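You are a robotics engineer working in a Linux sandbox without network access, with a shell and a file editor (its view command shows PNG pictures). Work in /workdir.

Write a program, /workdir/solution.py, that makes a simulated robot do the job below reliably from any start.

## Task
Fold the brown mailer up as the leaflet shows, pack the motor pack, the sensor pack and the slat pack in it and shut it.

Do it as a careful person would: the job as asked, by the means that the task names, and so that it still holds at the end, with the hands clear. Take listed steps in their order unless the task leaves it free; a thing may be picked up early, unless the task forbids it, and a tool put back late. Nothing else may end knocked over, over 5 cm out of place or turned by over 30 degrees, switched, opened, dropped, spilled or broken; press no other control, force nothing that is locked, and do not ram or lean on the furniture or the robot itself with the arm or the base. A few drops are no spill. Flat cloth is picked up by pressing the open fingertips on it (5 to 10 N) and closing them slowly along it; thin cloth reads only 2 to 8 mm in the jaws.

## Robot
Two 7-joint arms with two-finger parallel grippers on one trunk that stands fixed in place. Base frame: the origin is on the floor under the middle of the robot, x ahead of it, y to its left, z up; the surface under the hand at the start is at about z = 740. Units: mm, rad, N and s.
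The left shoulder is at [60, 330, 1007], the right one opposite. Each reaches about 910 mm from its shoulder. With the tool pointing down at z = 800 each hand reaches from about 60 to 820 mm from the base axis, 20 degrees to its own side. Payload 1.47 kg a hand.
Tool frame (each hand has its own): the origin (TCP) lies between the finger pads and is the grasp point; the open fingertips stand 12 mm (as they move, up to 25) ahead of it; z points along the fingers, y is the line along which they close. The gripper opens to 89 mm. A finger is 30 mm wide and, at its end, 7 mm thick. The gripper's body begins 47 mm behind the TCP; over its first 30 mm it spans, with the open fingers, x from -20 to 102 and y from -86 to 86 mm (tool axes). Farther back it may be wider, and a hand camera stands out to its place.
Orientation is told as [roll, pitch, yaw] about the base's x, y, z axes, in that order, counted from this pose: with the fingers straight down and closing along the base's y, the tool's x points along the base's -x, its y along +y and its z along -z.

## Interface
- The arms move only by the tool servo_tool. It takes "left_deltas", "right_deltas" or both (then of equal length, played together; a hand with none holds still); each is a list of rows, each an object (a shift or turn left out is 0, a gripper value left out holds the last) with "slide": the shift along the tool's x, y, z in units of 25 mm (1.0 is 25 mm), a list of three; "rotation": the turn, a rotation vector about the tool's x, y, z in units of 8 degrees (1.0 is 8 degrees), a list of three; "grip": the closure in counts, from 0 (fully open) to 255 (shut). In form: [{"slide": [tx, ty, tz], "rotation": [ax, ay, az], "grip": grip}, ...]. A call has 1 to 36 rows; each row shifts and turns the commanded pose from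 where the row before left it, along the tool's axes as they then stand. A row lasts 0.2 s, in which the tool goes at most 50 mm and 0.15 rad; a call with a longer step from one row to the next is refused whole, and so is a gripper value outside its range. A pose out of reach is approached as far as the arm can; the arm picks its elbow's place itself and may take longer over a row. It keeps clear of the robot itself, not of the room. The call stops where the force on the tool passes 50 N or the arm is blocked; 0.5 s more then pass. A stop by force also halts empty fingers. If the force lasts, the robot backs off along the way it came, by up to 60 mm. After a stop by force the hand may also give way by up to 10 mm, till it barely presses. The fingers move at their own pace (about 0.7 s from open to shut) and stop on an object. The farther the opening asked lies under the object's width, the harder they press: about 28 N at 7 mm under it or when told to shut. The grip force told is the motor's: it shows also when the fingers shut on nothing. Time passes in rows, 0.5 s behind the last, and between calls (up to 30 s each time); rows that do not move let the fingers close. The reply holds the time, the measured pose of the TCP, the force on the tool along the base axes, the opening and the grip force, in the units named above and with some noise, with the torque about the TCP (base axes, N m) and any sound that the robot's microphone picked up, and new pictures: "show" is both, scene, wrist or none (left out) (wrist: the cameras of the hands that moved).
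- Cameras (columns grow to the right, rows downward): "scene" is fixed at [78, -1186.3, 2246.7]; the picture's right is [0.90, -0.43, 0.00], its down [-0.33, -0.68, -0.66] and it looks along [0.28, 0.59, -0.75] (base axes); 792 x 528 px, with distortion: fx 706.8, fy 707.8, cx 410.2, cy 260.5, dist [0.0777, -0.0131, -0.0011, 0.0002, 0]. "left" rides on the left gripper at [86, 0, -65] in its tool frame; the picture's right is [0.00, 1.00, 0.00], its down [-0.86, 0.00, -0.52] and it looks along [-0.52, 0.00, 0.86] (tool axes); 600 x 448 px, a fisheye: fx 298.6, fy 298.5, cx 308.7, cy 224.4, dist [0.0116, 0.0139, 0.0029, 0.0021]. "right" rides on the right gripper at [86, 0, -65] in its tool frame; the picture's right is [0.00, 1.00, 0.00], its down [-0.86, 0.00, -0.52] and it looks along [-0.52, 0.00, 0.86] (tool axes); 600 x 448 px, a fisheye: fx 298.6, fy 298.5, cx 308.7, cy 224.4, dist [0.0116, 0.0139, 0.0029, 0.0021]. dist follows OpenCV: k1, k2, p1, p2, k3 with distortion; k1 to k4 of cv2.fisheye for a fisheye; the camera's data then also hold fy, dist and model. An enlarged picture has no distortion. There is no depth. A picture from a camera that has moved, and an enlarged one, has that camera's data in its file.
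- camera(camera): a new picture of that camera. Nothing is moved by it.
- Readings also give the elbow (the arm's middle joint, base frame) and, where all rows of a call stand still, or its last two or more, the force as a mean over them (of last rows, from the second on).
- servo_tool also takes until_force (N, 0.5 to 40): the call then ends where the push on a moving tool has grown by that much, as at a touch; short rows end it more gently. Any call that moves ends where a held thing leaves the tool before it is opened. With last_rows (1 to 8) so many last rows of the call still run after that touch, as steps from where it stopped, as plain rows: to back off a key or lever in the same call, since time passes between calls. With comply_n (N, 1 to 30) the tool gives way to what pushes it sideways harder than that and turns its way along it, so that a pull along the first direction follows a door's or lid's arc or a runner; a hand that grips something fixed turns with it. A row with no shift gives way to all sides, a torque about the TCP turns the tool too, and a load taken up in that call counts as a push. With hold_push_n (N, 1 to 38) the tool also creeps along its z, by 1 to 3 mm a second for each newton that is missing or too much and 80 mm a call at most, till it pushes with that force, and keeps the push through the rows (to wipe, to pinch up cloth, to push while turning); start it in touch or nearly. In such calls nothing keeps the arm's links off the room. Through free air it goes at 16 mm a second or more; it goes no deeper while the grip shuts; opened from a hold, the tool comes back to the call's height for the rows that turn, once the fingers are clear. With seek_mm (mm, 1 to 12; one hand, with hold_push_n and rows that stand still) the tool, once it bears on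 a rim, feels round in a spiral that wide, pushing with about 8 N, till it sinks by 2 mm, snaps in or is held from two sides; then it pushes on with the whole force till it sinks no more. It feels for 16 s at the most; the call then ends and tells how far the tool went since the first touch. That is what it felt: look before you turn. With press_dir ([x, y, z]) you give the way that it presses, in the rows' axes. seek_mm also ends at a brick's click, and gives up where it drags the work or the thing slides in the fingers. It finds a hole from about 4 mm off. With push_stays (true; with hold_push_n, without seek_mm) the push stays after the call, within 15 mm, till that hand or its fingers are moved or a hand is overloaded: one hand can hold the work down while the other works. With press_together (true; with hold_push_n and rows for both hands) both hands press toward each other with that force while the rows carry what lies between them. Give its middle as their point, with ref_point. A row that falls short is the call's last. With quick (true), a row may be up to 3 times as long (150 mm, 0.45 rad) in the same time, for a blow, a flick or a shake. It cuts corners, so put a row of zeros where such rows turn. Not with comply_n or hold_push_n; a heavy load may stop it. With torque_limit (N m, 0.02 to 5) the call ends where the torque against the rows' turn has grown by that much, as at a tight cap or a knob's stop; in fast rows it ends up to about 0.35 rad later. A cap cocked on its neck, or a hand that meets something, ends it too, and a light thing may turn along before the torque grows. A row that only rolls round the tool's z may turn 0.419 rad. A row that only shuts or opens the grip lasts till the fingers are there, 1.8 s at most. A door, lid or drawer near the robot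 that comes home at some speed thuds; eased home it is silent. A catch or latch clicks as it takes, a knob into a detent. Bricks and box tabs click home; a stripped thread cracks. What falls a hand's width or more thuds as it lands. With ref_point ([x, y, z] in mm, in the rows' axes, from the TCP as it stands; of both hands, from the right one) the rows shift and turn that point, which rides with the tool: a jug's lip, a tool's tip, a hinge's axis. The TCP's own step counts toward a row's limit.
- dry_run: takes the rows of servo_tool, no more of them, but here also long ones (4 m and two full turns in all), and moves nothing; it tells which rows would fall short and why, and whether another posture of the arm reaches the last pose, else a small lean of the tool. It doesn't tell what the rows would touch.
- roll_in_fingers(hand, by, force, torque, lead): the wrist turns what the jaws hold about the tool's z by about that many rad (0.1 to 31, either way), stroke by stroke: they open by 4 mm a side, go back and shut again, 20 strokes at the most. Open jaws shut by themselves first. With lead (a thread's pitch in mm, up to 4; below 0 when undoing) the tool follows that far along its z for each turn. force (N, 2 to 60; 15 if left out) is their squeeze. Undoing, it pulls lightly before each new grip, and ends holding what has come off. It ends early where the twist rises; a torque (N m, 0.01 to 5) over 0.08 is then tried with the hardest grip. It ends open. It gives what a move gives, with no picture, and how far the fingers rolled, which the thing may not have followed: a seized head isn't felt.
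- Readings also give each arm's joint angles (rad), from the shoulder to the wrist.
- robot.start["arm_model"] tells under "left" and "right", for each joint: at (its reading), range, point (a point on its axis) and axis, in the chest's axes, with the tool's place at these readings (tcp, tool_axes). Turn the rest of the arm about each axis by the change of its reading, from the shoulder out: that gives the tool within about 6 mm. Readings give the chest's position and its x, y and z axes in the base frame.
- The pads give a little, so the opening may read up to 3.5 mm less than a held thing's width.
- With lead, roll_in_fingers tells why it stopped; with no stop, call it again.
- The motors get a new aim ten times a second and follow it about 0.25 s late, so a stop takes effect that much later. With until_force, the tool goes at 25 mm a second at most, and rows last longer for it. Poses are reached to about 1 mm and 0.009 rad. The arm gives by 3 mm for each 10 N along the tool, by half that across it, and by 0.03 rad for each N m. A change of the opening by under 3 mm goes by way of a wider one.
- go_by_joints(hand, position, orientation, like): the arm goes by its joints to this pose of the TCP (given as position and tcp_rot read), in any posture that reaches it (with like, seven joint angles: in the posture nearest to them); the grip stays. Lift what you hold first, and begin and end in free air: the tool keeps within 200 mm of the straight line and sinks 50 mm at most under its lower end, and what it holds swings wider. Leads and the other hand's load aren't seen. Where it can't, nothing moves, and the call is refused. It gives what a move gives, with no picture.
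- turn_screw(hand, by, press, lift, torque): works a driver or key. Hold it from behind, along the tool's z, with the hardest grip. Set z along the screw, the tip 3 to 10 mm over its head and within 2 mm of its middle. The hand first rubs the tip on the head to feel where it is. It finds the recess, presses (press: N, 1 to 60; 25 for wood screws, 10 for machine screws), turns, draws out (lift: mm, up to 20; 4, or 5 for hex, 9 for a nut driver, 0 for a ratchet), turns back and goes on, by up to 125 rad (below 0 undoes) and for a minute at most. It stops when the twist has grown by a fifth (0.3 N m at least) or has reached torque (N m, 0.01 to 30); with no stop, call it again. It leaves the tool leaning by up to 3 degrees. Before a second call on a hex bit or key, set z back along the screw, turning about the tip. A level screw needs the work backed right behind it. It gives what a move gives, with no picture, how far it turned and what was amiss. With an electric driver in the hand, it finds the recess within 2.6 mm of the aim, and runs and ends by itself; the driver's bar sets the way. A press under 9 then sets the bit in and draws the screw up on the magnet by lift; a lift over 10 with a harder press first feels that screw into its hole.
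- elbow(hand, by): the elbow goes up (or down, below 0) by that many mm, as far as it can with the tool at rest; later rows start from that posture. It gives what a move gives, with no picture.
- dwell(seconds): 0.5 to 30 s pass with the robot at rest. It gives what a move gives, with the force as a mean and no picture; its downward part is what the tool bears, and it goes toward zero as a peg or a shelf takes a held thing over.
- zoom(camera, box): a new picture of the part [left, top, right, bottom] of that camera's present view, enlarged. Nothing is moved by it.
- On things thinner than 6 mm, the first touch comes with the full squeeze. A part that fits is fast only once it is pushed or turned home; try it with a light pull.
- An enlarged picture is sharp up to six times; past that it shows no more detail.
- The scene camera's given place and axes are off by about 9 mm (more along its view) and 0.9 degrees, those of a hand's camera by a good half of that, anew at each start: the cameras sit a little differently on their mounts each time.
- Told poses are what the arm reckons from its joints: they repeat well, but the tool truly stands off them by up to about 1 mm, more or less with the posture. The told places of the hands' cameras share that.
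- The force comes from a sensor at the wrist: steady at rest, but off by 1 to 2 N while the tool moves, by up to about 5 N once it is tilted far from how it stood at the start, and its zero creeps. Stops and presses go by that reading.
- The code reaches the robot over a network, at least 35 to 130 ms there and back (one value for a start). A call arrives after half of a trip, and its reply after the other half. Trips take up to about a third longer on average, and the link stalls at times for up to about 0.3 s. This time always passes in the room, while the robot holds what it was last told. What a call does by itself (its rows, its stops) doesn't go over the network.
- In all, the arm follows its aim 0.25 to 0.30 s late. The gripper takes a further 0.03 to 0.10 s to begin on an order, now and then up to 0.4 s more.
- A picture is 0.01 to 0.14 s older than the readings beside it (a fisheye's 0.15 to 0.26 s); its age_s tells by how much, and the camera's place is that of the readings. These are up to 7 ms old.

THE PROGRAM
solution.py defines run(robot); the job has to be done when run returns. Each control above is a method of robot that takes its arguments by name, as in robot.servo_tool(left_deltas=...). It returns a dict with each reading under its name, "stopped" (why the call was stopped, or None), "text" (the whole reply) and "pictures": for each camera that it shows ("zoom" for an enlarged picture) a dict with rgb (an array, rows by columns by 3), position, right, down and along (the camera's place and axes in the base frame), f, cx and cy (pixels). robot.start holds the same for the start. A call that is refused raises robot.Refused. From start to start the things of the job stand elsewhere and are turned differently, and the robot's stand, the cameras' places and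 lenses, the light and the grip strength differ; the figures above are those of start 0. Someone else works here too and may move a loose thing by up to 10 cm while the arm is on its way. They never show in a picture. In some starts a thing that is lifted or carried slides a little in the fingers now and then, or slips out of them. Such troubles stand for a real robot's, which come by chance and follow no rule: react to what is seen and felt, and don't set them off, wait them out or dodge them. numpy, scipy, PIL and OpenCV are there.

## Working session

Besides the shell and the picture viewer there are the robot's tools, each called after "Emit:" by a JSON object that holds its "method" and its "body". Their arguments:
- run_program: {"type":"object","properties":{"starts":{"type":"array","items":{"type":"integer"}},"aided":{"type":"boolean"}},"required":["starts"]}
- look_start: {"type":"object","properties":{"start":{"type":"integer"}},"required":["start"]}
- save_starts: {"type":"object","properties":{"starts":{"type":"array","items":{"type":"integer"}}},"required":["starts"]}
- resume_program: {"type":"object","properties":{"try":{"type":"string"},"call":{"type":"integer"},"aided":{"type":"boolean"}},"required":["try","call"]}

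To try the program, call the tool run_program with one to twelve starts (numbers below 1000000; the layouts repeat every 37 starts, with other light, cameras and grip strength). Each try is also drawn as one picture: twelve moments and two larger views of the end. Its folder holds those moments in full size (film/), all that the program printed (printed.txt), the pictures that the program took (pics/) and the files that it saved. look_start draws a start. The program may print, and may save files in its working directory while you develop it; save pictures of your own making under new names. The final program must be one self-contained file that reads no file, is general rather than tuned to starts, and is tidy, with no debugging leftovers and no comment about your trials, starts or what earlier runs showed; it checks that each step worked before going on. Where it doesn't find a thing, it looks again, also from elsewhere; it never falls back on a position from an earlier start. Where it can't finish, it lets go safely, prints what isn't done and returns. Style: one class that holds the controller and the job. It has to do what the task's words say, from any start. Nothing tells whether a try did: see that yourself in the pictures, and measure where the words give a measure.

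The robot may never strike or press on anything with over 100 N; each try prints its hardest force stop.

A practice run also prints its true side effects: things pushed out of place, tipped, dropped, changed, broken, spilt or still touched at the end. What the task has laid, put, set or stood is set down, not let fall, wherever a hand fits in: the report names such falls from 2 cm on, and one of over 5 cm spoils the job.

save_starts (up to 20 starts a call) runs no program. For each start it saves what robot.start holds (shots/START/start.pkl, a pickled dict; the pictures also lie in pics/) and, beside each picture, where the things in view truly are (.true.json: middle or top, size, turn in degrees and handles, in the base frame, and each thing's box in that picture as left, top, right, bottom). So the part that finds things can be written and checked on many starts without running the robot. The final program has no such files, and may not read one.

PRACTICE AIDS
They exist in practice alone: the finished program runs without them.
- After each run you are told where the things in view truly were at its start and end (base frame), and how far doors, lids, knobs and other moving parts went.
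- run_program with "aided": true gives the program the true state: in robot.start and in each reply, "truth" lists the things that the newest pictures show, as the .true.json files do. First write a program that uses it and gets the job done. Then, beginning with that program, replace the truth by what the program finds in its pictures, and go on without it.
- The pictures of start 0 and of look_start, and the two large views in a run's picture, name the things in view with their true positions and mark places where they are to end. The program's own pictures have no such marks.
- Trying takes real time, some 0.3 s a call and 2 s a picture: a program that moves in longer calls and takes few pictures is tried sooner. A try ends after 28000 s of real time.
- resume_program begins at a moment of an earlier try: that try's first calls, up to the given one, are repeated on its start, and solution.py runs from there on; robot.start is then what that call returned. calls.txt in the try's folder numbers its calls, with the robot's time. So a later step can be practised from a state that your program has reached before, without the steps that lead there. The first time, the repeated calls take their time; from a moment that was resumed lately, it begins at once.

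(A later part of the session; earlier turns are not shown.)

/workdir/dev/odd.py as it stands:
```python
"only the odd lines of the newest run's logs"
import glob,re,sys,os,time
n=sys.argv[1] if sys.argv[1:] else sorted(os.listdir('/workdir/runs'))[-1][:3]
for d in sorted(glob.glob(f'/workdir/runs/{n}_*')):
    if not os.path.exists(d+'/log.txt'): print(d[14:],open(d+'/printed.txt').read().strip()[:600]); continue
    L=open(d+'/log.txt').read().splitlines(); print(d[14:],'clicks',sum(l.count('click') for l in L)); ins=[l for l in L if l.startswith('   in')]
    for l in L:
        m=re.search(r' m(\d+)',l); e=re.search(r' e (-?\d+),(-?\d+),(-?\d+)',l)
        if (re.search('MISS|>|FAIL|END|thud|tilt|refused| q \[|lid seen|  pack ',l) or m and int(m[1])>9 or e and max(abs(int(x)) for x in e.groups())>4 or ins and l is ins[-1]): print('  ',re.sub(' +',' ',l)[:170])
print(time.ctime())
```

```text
truly, at the start (base frame, mm): brown mailer middle [455.0, -309.0, 741.0], turned -89.0 degrees; motor pack middle [446.0, 11.0, 753.0], turned 76.0 degrees; brown mailer inside top [459.0, -309.0, 743.0], turned -89.0 degrees; sensor pack middle [437.0, 92.0, 750.0], turned -101.0 degrees; slat pack middle [414.0, 184.0, 750.0], turned 5.0 degrees; folded pink t-shirt middle [650.0, 97.0, 771.0], turned -89.0 degrees; folded pink t-shirt middle [658.0, 102.0, 750.0], turned -91.0 degrees; brown mailer left inner wall middle [450.0, -123.0, 741.0], turned to 0.0 degrees (shut 90.0, open 0.0); brown mailer right front ear middle [374.0, -420.0, 741.0], turned to -0.0 degrees (shut 90.0, open 0.0); brown mailer front wall middle [370.0, -311.0, 741.0], turned to -0.0 degrees (shut 90.0, open 0.0); brown mailer right outer wall middle [458.0, -428.0, 741.0], turned to -0.0 degrees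 (shut 90.0, open 0.0); brown mailer right wall top middle [458.0, -462.0, 741.0], turned to 0.0 degrees (shut 90.0, open 0.0); brown mailer right back ear middle [540.0, -416.0, 741.0], turned to 0.0 degrees (shut 90.0, open 0.0); brown mailer back wall middle [539.0, -307.0, 741.0], turned to -0.0 degrees (shut 90.0, open 0.0); brown mailer right inner wall middle [459.0, -495.0, 741.0], turned to 0.0 degrees (shut 90.0, open 0.0); motor clamp middle [500.0, 405.0, 758.0], turned -90.0 degrees
truly, at the end (base frame, mm): brown mailer middle [450.0, -13.0, 741.0], turned 89.0 degrees; brown mailer back wall middle [397.0, -12.0, 772.0], turned to 91.3 degrees (shut 90.0, open 0.0); brown mailer lid middle [450.0, -13.0, 800.0], turned to 91.3 degrees (shut 90.0, open 0.0); brown mailer right wall top middle [452.0, 73.0, 802.0], turned to 91.7 degrees (shut 90.0, open 0.0); brown mailer left wall top middle [449.0, -98.0, 803.0], turned to 88.4 degrees (shut 90.0, open 0.0); brown mailer right lid wing middle [451.0, 62.0, 778.0], turned to 96.1 degrees (shut 90.0, open 0.0); brown mailer right inner wall middle [452.0, 69.0, 772.0], turned to 87.6 degrees (shut 90.0, open 0.0); brown mailer left inner wall middle [449.0, -94.0, 773.0], turned to 91.0 degrees (shut 90.0, open 0.0); brown mailer right outer wall middle [452.0, 76.0, 772.0], turned to 89.5 degrees (shut 90.0, open 0.0); brown mailer left outer wall middle [448.0, -101.0, 772.0], turned to 89.5 degrees (shut 90.0, open 0.0); brown mailer tuck flap middle [502.0, -14.0, 771.0], turned to 88.2 degrees (shut 90.0, open 0.0); brown mailer front wall middle [506.0, -14.0, 772.0], turned to 86.9 degrees (shut 90.0, open 0.0); brown mailer left front ear middle [480.0, -98.0, 772.0], turned to 89.4 degrees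 (shut 90.0, open 0.0); folded pink t-shirt middle [650.0, 97.0, 771.0], turned -89.0 degrees; folded pink t-shirt middle [658.0, 102.0, 750.0], turned -91.0 degrees; motor clamp middle [500.0, 405.0, 758.0], turned -90.0 degrees
truly, parts that move: brown mailer left inner wall turns from 90 (shut) to 0 (open) degrees: 0 at the start, 0 to 105.6 on the way, 91 at the end; brown mailer right front ear turns from 90 (shut) to 0 (open) degrees: -0 at the start, -2.4 to 155.9 on the way, 89.5 at the end; brown mailer front wall turns from 90 (shut) to 0 (open) degrees: -0 at the start, -0 to 135.7 on the way, 86.9 at the end; brown mailer right outer wall turns from 90 (shut) to 0 (open) degrees: -0 at the start, -0 to 90.4 on the way, 89.5 at the end; brown mailer right wall top turns from 90 (shut) to 0 (open) degrees: 0 at the start, 0 to 99.6 on the way, 91.7 at the end; brown mailer right back ear turns from 90 (shut) to 0 (open) degrees: 0 at the start, -1.1 to 152.4 on the way, 89.5 at the end; brown mailer back wall turns from 90 (shut) to 0 (open) degrees: -0 at the start, -0.1 to 140.2 on the way, 91.3 at the end; brown mailer right inner wall turns from 90 (shut) to 0 (open) degrees: 0 at the start, 0 to 109.3 on the way, 87.6 at the end

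start 383: the program ran to its end; ended at 943 s after 425 calls; force stops 0; side effects: none; picture: runs/055_start383/film.png
truly, at the start (base frame, mm): brown mailer middle [548.0, -173.0, 741.0], turned -137.0 degrees; motor pack middle [511.0, 100.0, 753.0], turned -31.0 degrees; brown mailer inside top [551.0, -176.0, 743.0], turned -137.0 degrees; sensor pack middle [454.0, 194.0, 750.0], turned -70.0 degrees; slat pack middle [505.0, 272.0, 750.0], turned 16.0 degrees; brown mailer front wall middle [491.0, -111.0, 741.0], turned to 0.0 degrees (shut 90.0, open 0.0); brown mailer right front ear middle [412.0, -186.0, 741.0], turned to -0.0 degrees (shut 90.0, open 0.0); brown mailer right outer wall middle [461.0, -254.0, 741.0], turned to -0.0 degrees (shut 90.0, open 0.0); brown mailer right wall top middle [436.0, -277.0, 741.0], turned to 0.0 degrees (shut 90.0, open 0.0); brown mailer left front ear middle [571.0, -38.0, 741.0], turned to -0.0 degrees (shut 90.0, open 0.0); brown mailer right inner wall middle [412.0, -300.0, 741.0], turned to 0.0 degrees (shut 90.0, open 0.0); brown mailer right back ear middle [525.0, -308.0, 741.0], turned to 0.0 degrees (shut 90.0, open 0.0); brown mailer back wall middle [606.0, -235.0, 741.0], turned to -0.0 degrees (shut 90.0, open 0.0); brown mailer left outer wall middle [635.0, -92.0, 741.0], turned to -0.0 degrees (shut 90.0, open 0.0); brown mailer left wall top middle [660.0, -69.0, 741.0], turned to 0.0 degrees (shut 90.0, open 0.0); folded pink t-shirt middle [700.0, 197.0, 771.0], turned -89.0 degrees
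truly, at the end (base frame, mm): brown mailer middle [509.0, 38.0, 741.0], turned 91.0 degrees; brown mailer back wall middle [456.0, 37.0, 772.0], turned to 91.3 degrees (shut 90.0, open 0.0); brown mailer lid middle [509.0, 38.0, 800.0], turned to 91.3 degrees (shut 90.0, open 0.0); brown mailer right wall top middle [507.0, 123.0, 803.0], turned to 89.0 degrees (shut 90.0, open 0.0); brown mailer left wall top middle [511.0, -47.0, 802.0], turned to 91.1 degrees (shut 90.0, open 0.0); brown mailer right lid wing middle [507.0, 113.0, 778.0], turned to 95.0 degrees (shut 90.0, open 0.0); brown mailer left lid wing middle [510.0, -37.0, 778.0], turned to 96.2 degrees (shut 90.0, open 0.0); brown mailer right inner wall middle [507.0, 119.0, 773.0], turned to 90.3 degrees (shut 90.0, open 0.0); brown mailer left inner wall middle [511.0, -44.0, 772.0], turned to 88.3 degrees (shut 90.0, open 0.0); brown mailer right outer wall middle [507.0, 126.0, 772.0], turned to 89.5 degrees (shut 90.0, open 0.0); brown mailer left outer wall middle [511.0, -51.0, 772.0], turned to 89.5 degrees (shut 90.0, open 0.0); brown mailer tuck flap middle [561.0, 39.0, 771.0], turned to 88.3 degrees (shut 90.0, open 0.0); brown mailer front wall middle [565.0, 39.0, 772.0], turned to 87.4 degrees (shut 90.0, open 0.0); brown mailer left front ear middle [543.0, -47.0, 772.0], turned to 89.5 degrees (shut 90.0, open 0.0); folded pink t-shirt middle [700.0, 197.0, 771.0], turned -89.0 degrees; folded pink t-shirt middle [708.0, 202.0, 750.0], turned -91.0 degrees
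truly, parts that move: brown mailer front wall turns from 90 (shut) to 0 (open) degrees: 0 at the start, 0 to 137.4 on the way, 87.4 at the end; brown mailer right front ear turns from 90 (shut) to 0 (open) degrees: -0 at the start, -5.7 to 159.2 on the way, 89.5 at the end; brown mailer right outer wall turns from 90 (shut) to 0 (open) degrees: -0 at the start, -0 to 90.4 on the way, 89.5 at the end; brown mailer right wall top turns from 90 (shut) to 0 (open) degrees: 0 at the start, 0 to 99.3 on the way, 89 at the end; brown mailer left front ear turns from 90 (shut) to 0 (open) degrees: -0 at the start, -5.7 to 159.4 on the way, 89.5 at the end; brown mailer right inner wall turns from 90 (shut) to 0 (open) degrees: 0 at the start, 0 to 108.9 on the way, 90.3 at the end; brown mailer right back ear turns from 90 (shut) to 0 (open) degrees: 0 at the start, -1.2 to 148.4 on the way, 89.5 at the end; brown mailer back wall turns from 90 (shut) to 0 (open) degrees: -0 at the start, -0.1 to 139.7 on the way, 91.3 at the end

start 384: the program ran to its end; ended at 908 s after 414 calls; force stops 0; side effects: none; picture: runs/055_start384/film.png
truly, at the start (base frame, mm): brown mailer middle [564.0, -198.0, 741.0], turned -74.0 degrees; motor pack middle [388.0, -15.0, 753.0], turned 167.0 degrees; brown mailer inside top [568.0, -196.0, 743.0], turned -74.0 degrees; sensor pack middle [459.0, 83.0, 750.0], turned -68.0 degrees; slat pack middle [468.0, 205.0, 750.0], turned -132.0 degrees; brown mailer right front ear middle [515.0, -325.0, 741.0], turned to -0.0 degrees (shut 90.0, open 0.0); brown mailer front wall middle [483.0, -221.0, 741.0], turned to 0.0 degrees (shut 90.0, open 0.0); brown mailer right outer wall middle [597.0, -312.0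, 741.0], turned to -0.0 degrees (shut 90.0, open 0.0); brown mailer right wall top middle [607.0, -344.0, 741.0], turned to 0.0 degrees (shut 90.0, open 0.0); brown mailer left front ear middle [453.0, -117.0, 741.0], turned to -0.0 degrees (shut 90.0, open 0.0); brown mailer right inner wall middle [616.0, -376.0, 741.0], turned to 0.0 degrees (shut 90.0, open 0.0); brown mailer right back ear middle [674.0, -278.0, 741.0], turned to 0.0 degrees (shut 90.0, open 0.0); brown mailer left outer wall middle [530.0, -83.0, 741.0], turned to -0.0 degrees (shut 90.0, open 0.0); brown mailer back wall middle [645.0, -174.0, 741.0], turned to -0.0 degrees (shut 90.0, open 0.0); brown mailer left wall top middle [521.0, -51.0, 741.0], turned to 0.0 degrees (shut 90.0, open 0.0); brown mailer left back ear middle [613.0, -70.0, 741.0], turned to 0.0 degrees (shut 90.0, open 0.0)
truly, at the end (base frame, mm): brown mailer back wall middle [394.0, 35.0, 772.0], turned to 91.3 degrees (shut 90.0, open 0.0); brown mailer lid middle [447.0, 37.0, 800.0], turned to 91.3 degrees (shut 90.0, open 0.0); brown mailer left wall top middle [450.0, -48.0, 803.0], turned to 88.0 degrees (shut 90.0, open 0.0); brown mailer right wall top middle [444.0, 122.0, 802.0], turned to 91.9 degrees (shut 90.0, open 0.0); brown mailer left lid wing middle [449.0, -38.0, 778.0], turned to 96.5 degrees (shut 90.0, open 0.0); brown mailer right lid wing middle [443.0, 112.0, 778.0], turned to 95.0 degrees (shut 90.0, open 0.0); brown mailer left inner wall middle [450.0, -45.0, 773.0], turned to 91.4 degrees (shut 90.0, open 0.0); brown mailer right inner wall middle [444.0, 118.0, 772.0], turned to 87.4 degrees (shut 90.0, open 0.0); brown mailer left outer wall middle [450.0, -52.0, 772.0], turned to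 89.5 degrees (shut 90.0, open 0.0); brown mailer right outer wall middle [443.0, 125.0, 772.0], turned to 89.6 degrees (shut 90.0, open 0.0); brown mailer tuck flap middle [498.0, 39.0, 771.0], turned to 88.2 degrees (shut 90.0, open 0.0); brown mailer front wall middle [502.0, 39.0, 772.0], turned to 87.1 degrees (shut 90.0, open 0.0); folded pink t-shirt middle [650.0, 147.0, 771.0], turned -89.0 degrees; folded pink t-shirt middle [658.0, 152.0, 750.0], turned -91.0 degrees; motor clamp middle [500.0, 455.0, 758.0], turned -90.0 degrees; end sensor middle [570.0, 456.0, 754.0], turned -90.0 degrees
truly, parts that move: brown mailer right front ear turns from 90 (shut) to 0 (open) degrees: -0 at the start, -3.9 to 159.2 on the way, 89.5 at the end; brown mailer front wall turns from 90 (shut) to 0 (open) degrees: 0 at the start, 0 to 136.5 on the way, 87.1 at the end; brown mailer right outer wall turns from 90 (shut) to 0 (open) degrees: -0 at the start, -0 to 90.4 on the way, 89.6 at the end; brown mailer right wall top turns from 90 (shut) to 0 (open) degrees: 0 at the start, 0 to 99.4 on the way, 91.9 at the end; brown mailer left front ear turns from 90 (shut) to 0 (open) degrees: -0 at the start, -3.9 to 156.2 on the way, 89.5 at the end; brown mailer right inner wall turns from 90 (shut) to 0 (open) degrees: 0 at the start, 0 to 104.9 on the way, 87.4 at the end; brown mailer right back ear turns from 90 (shut) to 0 (open) degrees: 0 at the start, -1.2 to 152.1 on the way, 89.5 at the end; brown mailer left outer wall turns from 90 (shut) to 0 (open) degrees: -0 at the start, -0.1 to 90.5 on the way, 89.5 at the end

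start 386: the program ran to its end; ended at 865 s after 399 calls; force stops 0; side effects: none; picture: runs/055_start386/film.png
truly, at the start (base frame, mm): brown mailer middle [605.0, -276.0, 741.0], turned -69.0 degrees; motor pack middle [443.0, 75.0, 753.0], turned 161.0 degrees; brown mailer inside top [609.0, -275.0, 743.0], turned -69.0 degrees; sensor pack middle [423.0, -122.0, 750.0], turned 170.0 degrees; slat pack middle [402.0, 177.0, 750.0], turned 75.0 degrees; brown mailer front wall middle [527.0, -306.0, 741.0], turned to 0.0 degrees (shut 90.0, open 0.0); brown mailer left front ear middle [489.0, -205.0, 741.0], turned to -0.0 degrees (shut 90.0, open 0.0); folded pink t-shirt middle [650.0, 47.0, 771.0], turned -89.0 degrees; brown mailer right front ear middle [567.0, -407.0, 741.0], turned to -0.0 degrees (shut 90.0, open 0.0); brown mailer left outer wall middle [563.0, -165.0, 741.0], turned to -0.0 degrees (shut 90.0, open 0.0); folded pink t-shirt middle [658.0, 52.0, 750.0], turned -91.0 degrees; brown mailer left wall top middle [550.0, -133.0, 741.0], turned to 0.0 degrees (shut 90.0, open 0.0); brown mailer left inner wall middle [538.0, -102.0, 741.0], turned to 0.0 degrees (shut 90.0, open 0.0); brown mailer right outer wall middle [648.0, -387.0, 741.0], turned to -0.0 degrees (shut 90.0, open 0.0); brown mailer right wall top middle [660.0, -419.0, 741.0], turned to 0.0 degrees (shut 90.0, open 0.0); brown mailer back wall middle [684.0, -246.0, 741.0], turned to -0.0 degrees (shut 90.0, open 0.0)
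truly, at the end (base frame, mm): brown mailer middle [433.0, -56.0, 741.0], turned 89.0 degrees; motor pack middle [427.0, -53.0, 756.0], turned -91.0 degrees; brown mailer inside top [429.0, -55.0, 743.0], turned 89.0 degrees; sensor pack middle [428.0, -104.0, 753.0], turned -91.0 degrees; slat pack middle [429.0, -3.0, 753.0], turned 88.0 degrees; brown mailer left lid wing middle [401.0, -130.0, 855.0], turned to 95.7 degrees (shut 90.0, open 0.0); brown mailer left wall top middle [431.0, -141.0, 803.0], turned to 87.1 degrees (shut 90.0, open 0.0); brown mailer left outer wall middle [431.0, -144.0, 772.0], turned to 89.6 degrees (shut 90.0, open 0.0); brown mailer left inner wall middle [431.0, -137.0, 773.0], turned to 92.4 degrees (shut 90.0, open 0.0); brown mailer tuck flap middle [381.0, -54.0, 934.0], turned to 0.8 degrees (shut 90.0, open 0.0); brown mailer lid middle [380.0, -54.0, 855.0], turned to -1.3 degrees (shut 90.0, open 0.0); brown mailer left front ear middle [463.0, -141.0, 772.0], turned to 89.5 degrees (shut 90.0, open 0.0); brown mailer back wall middle [380.0, -54.0, 772.0], turned to 91.2 degrees (shut 90.0, open 0.0); brown mailer right lid wing middle [404.0, 19.0, 855.0], turned to 96.9 degrees (shut 90.0, open 0.0); brown mailer right wall top middle [435.0, 30.0, 802.0], turned to 92.0 degrees (shut 90.0, open 0.0); brown mailer front wall middle [488.0, -57.0, 772.0], turned to 87.4 degrees (shut 90.0, open 0.0)
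truly, parts that move: brown mailer front wall turns from 90 (shut) to 0 (open) degrees: 0 at the start, 0 to 135.7 on the way, 87.4 at the end; brown mailer left front ear turns from 90 (shut) to 0 (open) degrees: -0 at the start, -2.4 to 155.8 on the way, 89.5 at the end; brown mailer right front ear turns from 90 (shut) to 0 (open) degrees: -0 at the start, -2.4 to 159 on the way, 89.5 at the end; brown mailer left outer wall turns from 90 (shut) to 0 (open) degrees: -0 at the start, -4.6 to 90.4 on the way, 89.6 at the end; brown mailer left wall top turns from 90 (shut) to 0 (open) degrees: 0 at the start, -1.4 to 98.5 on the way, 87.1 at the end; brown mailer left inner wall turns from 90 (shut) to 0 (open) degrees: 0 at the start, -1.4 to 108.9 on the way, 92.4 at the end; brown mailer right outer wall turns from 90 (shut) to 0 (open) degrees: -0 at the start, -0 to 90.4 on the way, 89.6 at the end; brown mailer right wall top turns from 90 (shut) to 0 (open) degrees: 0 at the start, 0 to 99.5 on the way, 92 at the end
```

```bash
cd /workdir && python3 dev/odd.py
```

```text
055_start370 clicks 2
    in -51,49,1 match 18,19,23,34,21,25 |-48,7,13,0 |50,8,13,1 |1,7,16,0
    lid seen 94
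   END 949.1 
055_start372 clicks 4
    > Drawing back: the jaws did not close on the sensor pack.
    in -47,54,4 match 16,18,18,29,16,23 |-48,6,13,-2 |55,4,13,1 |4,6,16,0
    press_lid l #416 e -1,-6,12 F 8,8,41 q [ 0.3 0.3 -0.9]
    shut_lid l #417 e 1,1,-25 F 0,0,0 q [0.1 0.1 0.1]
    lid seen 81
    press_lid l #429 e -2,-2,-5 F 4,7,27 q [ 0.3 0.3 -0.9]
    lid seen 93
   END 991.8 
055_start373 clicks 2
    > Drawing back: the jaws did not close on the slat pack.
    lock l #253 e -117,9,-106 F 2,-2,3 q [ 0.9 -0.3 0.6] stopped in row 7 (right hand): the force on the tool passed its limit at 50 N (the readings are from after the stop)
    > Drawing back: a move ended early (stopped in row 7 (right hand): the force on the tool passed its limit at 50 
   lock #257 MISS m16,4,5 459,-106,90 tilt2 e -2,3,0 fw=87 lwt=91 rbe=83 rfe=81 | l:-3
   row #261 MISS m15,4,4 459,-106,90 tilt2 | l:-2
   lock #277 MISS m10,4,4 459,-107,90 e -1,-3,1 rfe=88 | l:-3
   row #281 MISS m10,4,4 459,-107,90 e -1,-2,1 rbe=86 | l:-3
   lock #296 MISS m10,3,4 459,-107,90 e -1,-3,1 | l:-3
   row #300 MISS m10,4,4 459,-107,90 e -1,-2,1 | l:-3
   lock #316 MISS m10,4,4 459,-107,90 e -2,-3,0 lwt=88 | l:-3
   row #320 MISS m10,4,4 459,-107,90 e -1,-3,1 | l:-4
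   FAIL fold_side_walls() 689.2 RuntimeError('a fold does not stay') ['fold_side_walls:1013', 'fold_side_wall:1004', 'achieve:559']
055_start375 clicks 0
    > Drawing back: the jaws did not close on the motor pack.
    > Drawing back: the mailer slipped out of the jaws.
   low #197 MISS m12,5,20 444,-10,93 e 4,-2,-1 bw=75 fw=82 liw=-5 llw=4 low=44 rbe=87 | bw:79 l:-2
    > Drawing back: the mailer slipped out of the jaws.
   low #234 MISS m14,5,17 438,61,95 e 4,-2,-1 bw=79 fw=82 rbe=87 | bw:82 l:-2
    > Drawing back: the mailer slipped out of the jaws.
   low #277 m16,23,21,17,18,20,14,14,21 426,137,98 e 14,-36,-4 bw=76 fw=82 rbe=87 | bw:94 l:-10 low:62 lwt:55
   hold_wall #285 m14 426,137,98 e 2,1,1 liw=-8 llw=25 | l:0
   hold_wall #306 m30,13 425,138,99 e -22,58,-175 bw=92 fw=88 rbe=90 | bw:85 l:12
    roll_inner_wall r #307 e 271,-19,76 F 0,1,1 q [0.5 0.6 0.4] right hand out of reach, approached as far as the arm can: row 15 (row 15: the arm would meet the other arm; 
    > Drawing back: a move ended early (out of reach).
   low #320 MISS m34,23,20,19,21,21,12,10,12 425,138,99 e 7,-53,0 | l:2
    roll_inner_wall r #327 e 3,-3,16 F -5,7,27 q [0.7 0. 0.5]
   lock #336 MISS m11,10,9 426,141,99 e -3,1,2 | bw:103 l:-10
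   low #340 MISS m16,8,7 426,141,99 e -3,-7,1 | bw:104 l:-10
    roll_inner_wall r #345 e 2,-5,16 F -4,4,25 q [ 0.9 -0.2 0.2]
    roll_inner_wall r #346 e 5,-6,19 F -2,4,29 q [ 1. -0.3 0.4]
    roll_inner_wall r #347 e 8,-7,24 F -2,7,36 q [ 1. -0.3 0.4]
    roll_inner_wall r #348 e 9,-7,28 F -3,8,41 q [ 1.1 -0.3 0.5]
    roll_inner_wall r #349 e 10,-7,26 F -1,6,39 q [ 1.1 -0.3 0.5]
    roll_inner_wall r #350 e 8,-8,26 F -4,6,40 q [ 1.1 -0.3 0.4]
    roll_inner_wall r #351 e 1,-10,24 F -11,6,39 q [ 1.1 -0.3 0.4]
   lock #355 MISS m24,11,10 426,141,99 e -4,-6,1 bw=91 l=-2 | bw:103 l:-17
   low #359 MISS m21,11,10 426,141,99 e -3,-6,1 | bw:103 l:-17
   hold_wall #385 m11 425,140,99 e -2,-7,1 bw=92 fw=87 l=1 | bw:98 l:-6
    roll_inner_wall r #391 e -6,-7,11 F -10,-2,18 q [ 1.3 -0.7 0.2]
    roll_inner_wall r #392 e -6,-8,14 F -12,-1,24 q [ 1.4 -0.7 0.2]
    roll_inner_wall r #393 e -5,-8,17 F -13,1,28 q [ 1.4 -0.7 0.3]
    roll_inner_wall r #394 e -2,-8,17 F -8,-1,28 q [ 1.4 -0.7 0.3]
    roll_inner_wall r #395 e 6,-9,21 F 1,-3,30 q [ 1.4 -0.7 0.2]
    roll_inner_wall r #396 e 0,-7,16 F -5,-3,25 q [ 1.4 -0.7 0.2]
   lock #401 MISS m18,11,11 425,140,99 bw=90 fw=85 lfe=89 | bw:93 l:-6
   low #405 MISS m18,10,11 425,140,99 | bw:93 l:-6
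   FAIL fold_side_walls() 820.1 RuntimeError('a fold does not stay') ['fold_side_walls:1009', 'fold_side_wall:1004', 'achieve:559']
055_start376 clicks 2
    > Drawing back: the jaws did not close on the slat pack.
    in -47,49,2 match 27,16,13,16,20,22 |-48,4,13,0 |49,3,13,-1 |1,5,16,-1
    crease_flap l #386 e 0,-5,14 F 3,-5,20 q [0.7 0. 0.8]
    lid seen 94
   END 957.6 
055_start377 clicks 4
    look_round l #1 e 0,0,0 F 0,0,0 q [ 0.5 0.1 -2.6] right hand out of reach, approached as far as the arm can: row 10 (row 10: joint 7 at its end (1 is at the shoulder); s
    look_round r #1 e -8,-197,18 F 0,0,0 q [-2.5 0.5 3.1] right hand out of reach, approached as far as the arm can: row 10 (row 10: joint 7 at its end (1 is at the shoulder
    > Drawing back: a move ended early (out of reach).
    back_off r #3 e 0,0,1 F 0,0,0 q [-2.5 0.5 3.1]
    look_round l #7 e 2,-37,156 F 0,0,0 q [ 0.6 0.1 -2.5] right hand out of reach, approached as far as the arm can: row 2 (row 2: the arm would meet the robot's body; short
    look_round r #7 e -11,-247,182 F 0,0,0 q [-2.6 0.4 3.1] right hand out of reach, approached as far as the arm can: row 2 (row 2: the arm would meet the robot's body; sho
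    > Drawing back: a move ended early (out of reach).
    back_off l #8 e 0,-1,-72 F 0,0,0 q [ 0.6 0.1 -2.5] left hand out of reach, approached as far as the arm can: row 2 (row 2: the arm is stretched; short by 12.0 mm and 0.0
    back_off r #10 e 0,0,-85 F 0,0,0 q [-2.6 0.4 3.1] right hand out of reach, approached as far as the arm can: row 1 (row 1: the arm would meet the robot's body; short by 
    back_off r #11 e 0,0,0 F 0,0,0 q [-2.8 0.5 2.9]
    in -48,54,4 match 18,15,13,21,14,20 |-48,5,13,-2 |54,2,13,-1 |4,6,16,-1
    press_lid l #408 e -1,-4,12 F 8,8,36 q [ 0.4 0.3 -0.8]
    shut_lid l #409 e 1,1,-24 F 0,1,0 q [0.2 0.1 0.2]
    lid seen 80
    press_lid l #421 e -1,-1,-6 F 3,5,25 q [ 0.4 0.3 -0.8]
    lid seen 93
   END 935.5 
055_start378 clicks 4
    in -50,54,3 match 26,21,21,28,23,26 |-50,6,13,-1 |54,5,13,1 |3,5,16,0
    crease_flap l #381 e 0,-6,14 F 3,-5,20 q [0.4 0.3 0.7]
    lid seen 94
   END 941.7 
055_start380 clicks 4
    in -46,54,5 match 17,20,14,29,18,20 |-46,6,13,0 |54,6,13,1 |5,5,16,0
    crease_flap l #378 e 0,-5,14 F 4,-5,20 q [0.3 0.3 0.7]
    press_lid l #411 e -1,-6,13 F 9,5,40 q [ 0.3 0.3 -0.9]
    shut_lid l #412 e 1,2,-25 F 0,-1,0 q [0.1 0.1 0.1]
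    lid seen 81
    press_lid l #424 e -1,-1,-6 F 5,5,28 q [ 0.3 0.3 -0.9]
    lid seen 94
   END 945.2 
055_start381 clicks 4
    > Drawing back: the jaws did not close on the sensor pack.
    > Drawing back: the motor pack slipped out of the jaws.
    in -50,52,1 match 27,20,19,34,23,23 |-51,8,13,-1 |53,7,13,1 |2,8,16,0
    press_lid l #423 e -1,-4,11 F 8,8,37 q [ 0.7 -0. -0.9]
    shut_lid l #424 e 1,1,-24 F 0,-1,0 q [ 0.5 -0.2 0.3]
    lid seen 81
    lid seen 94
   END 963.8 
055_start383 clicks 2
    in -47,52,4 match 11,26,16,35,12,23 |-46,7,13,-1 |52,5,13,1 |4,4,16,0
    lid seen 93
   END 942.3 
055_start384 clicks 4
    in -48,48,1 match 22,15,18,31,23,22 |-49,2,13,0 |48,2,13,-1 |0,4,16,0
    lid seen 93
   END 908.2 
055_start386 clicks 4
    in -48,53,4 match 18,11,6,7,16,14 |-49,4,13,0 |53,4,13,0 |3,6,16,0
    back_up r #375 e -201,17,101 F 0,1,0 q [ 1.2 -0.9 -1.7] right hand out of reach, approached as far as the arm can: row 25 (row 25: joint 4 at its end (1 is at the should
    > Drawing back: a move ended early (out of reach).
   tf #380 MISS m21,3 433,-56,89 
    back_up r #381 e -200,18,99 F 0,1,0 q [ 1.5 -1. -1.7] right hand out of reach, approached as far as the arm can: row 1 (row 1: joint 2, 4 at its end (1 is at the shoulde
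    > Drawing back: a move ended early (out of reach).
   tf #386 MISS m21,3 433,-56,89 
    back_up r #387 e -199,18,99 F 0,1,0 q [ 1.5 -1. -1.7] right hand out of reach, approached as far as the arm can: row 1 (row 1: joint 2, 4 at its end (1 is at the shoulde
    > Drawing back: a move ended early (out of reach).
   tf #392 MISS m21,3 433,-56,89 
    back_up r #393 e -199,17,99 F 1,1,0 q [ 1.5 -1. -1.7] right hand out of reach, approached as far as the arm can: row 1 (row 1: joint 2, 4 at its end (1 is at the shoulde
    > Drawing back: a move ended early (out of reach).
   tf #398 MISS m21,3 433,-56,89 
   FAIL fold_wings_and_flap() 863.7 RuntimeError('a fold does not stay') ['fold_wings_and_flap:1240', 'achieve:559']
Wed Dec 23 23:32:33 2026/workdir/dev/odd.py:9: SyntaxWarning: invalid escape sequence '\['
  if (re.search('MISS|>|FAIL|END|thud|tilt|refused| q \[|lid seen|  pack ',l) or m and int(m[1])>9 or e and max(abs(int(x)) for x in e.groups())>4 or ins and l is ins[-1]): print('  ',re.sub(' +',' ',l)[:170])
```

```bash
cd /workdir && wc -l dev/main.py && ls runs | tail -20
```

```text
1284 dev/main.py
052_start26
053_start22
053_start23
053_start24
053_start25
053_start31
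053_start9
054_start25
055_start370
055_start372
055_start373
055_start375
055_start376
055_start377
055_start378
055_start380
055_start381
055_start383
055_start384
055_start386
```

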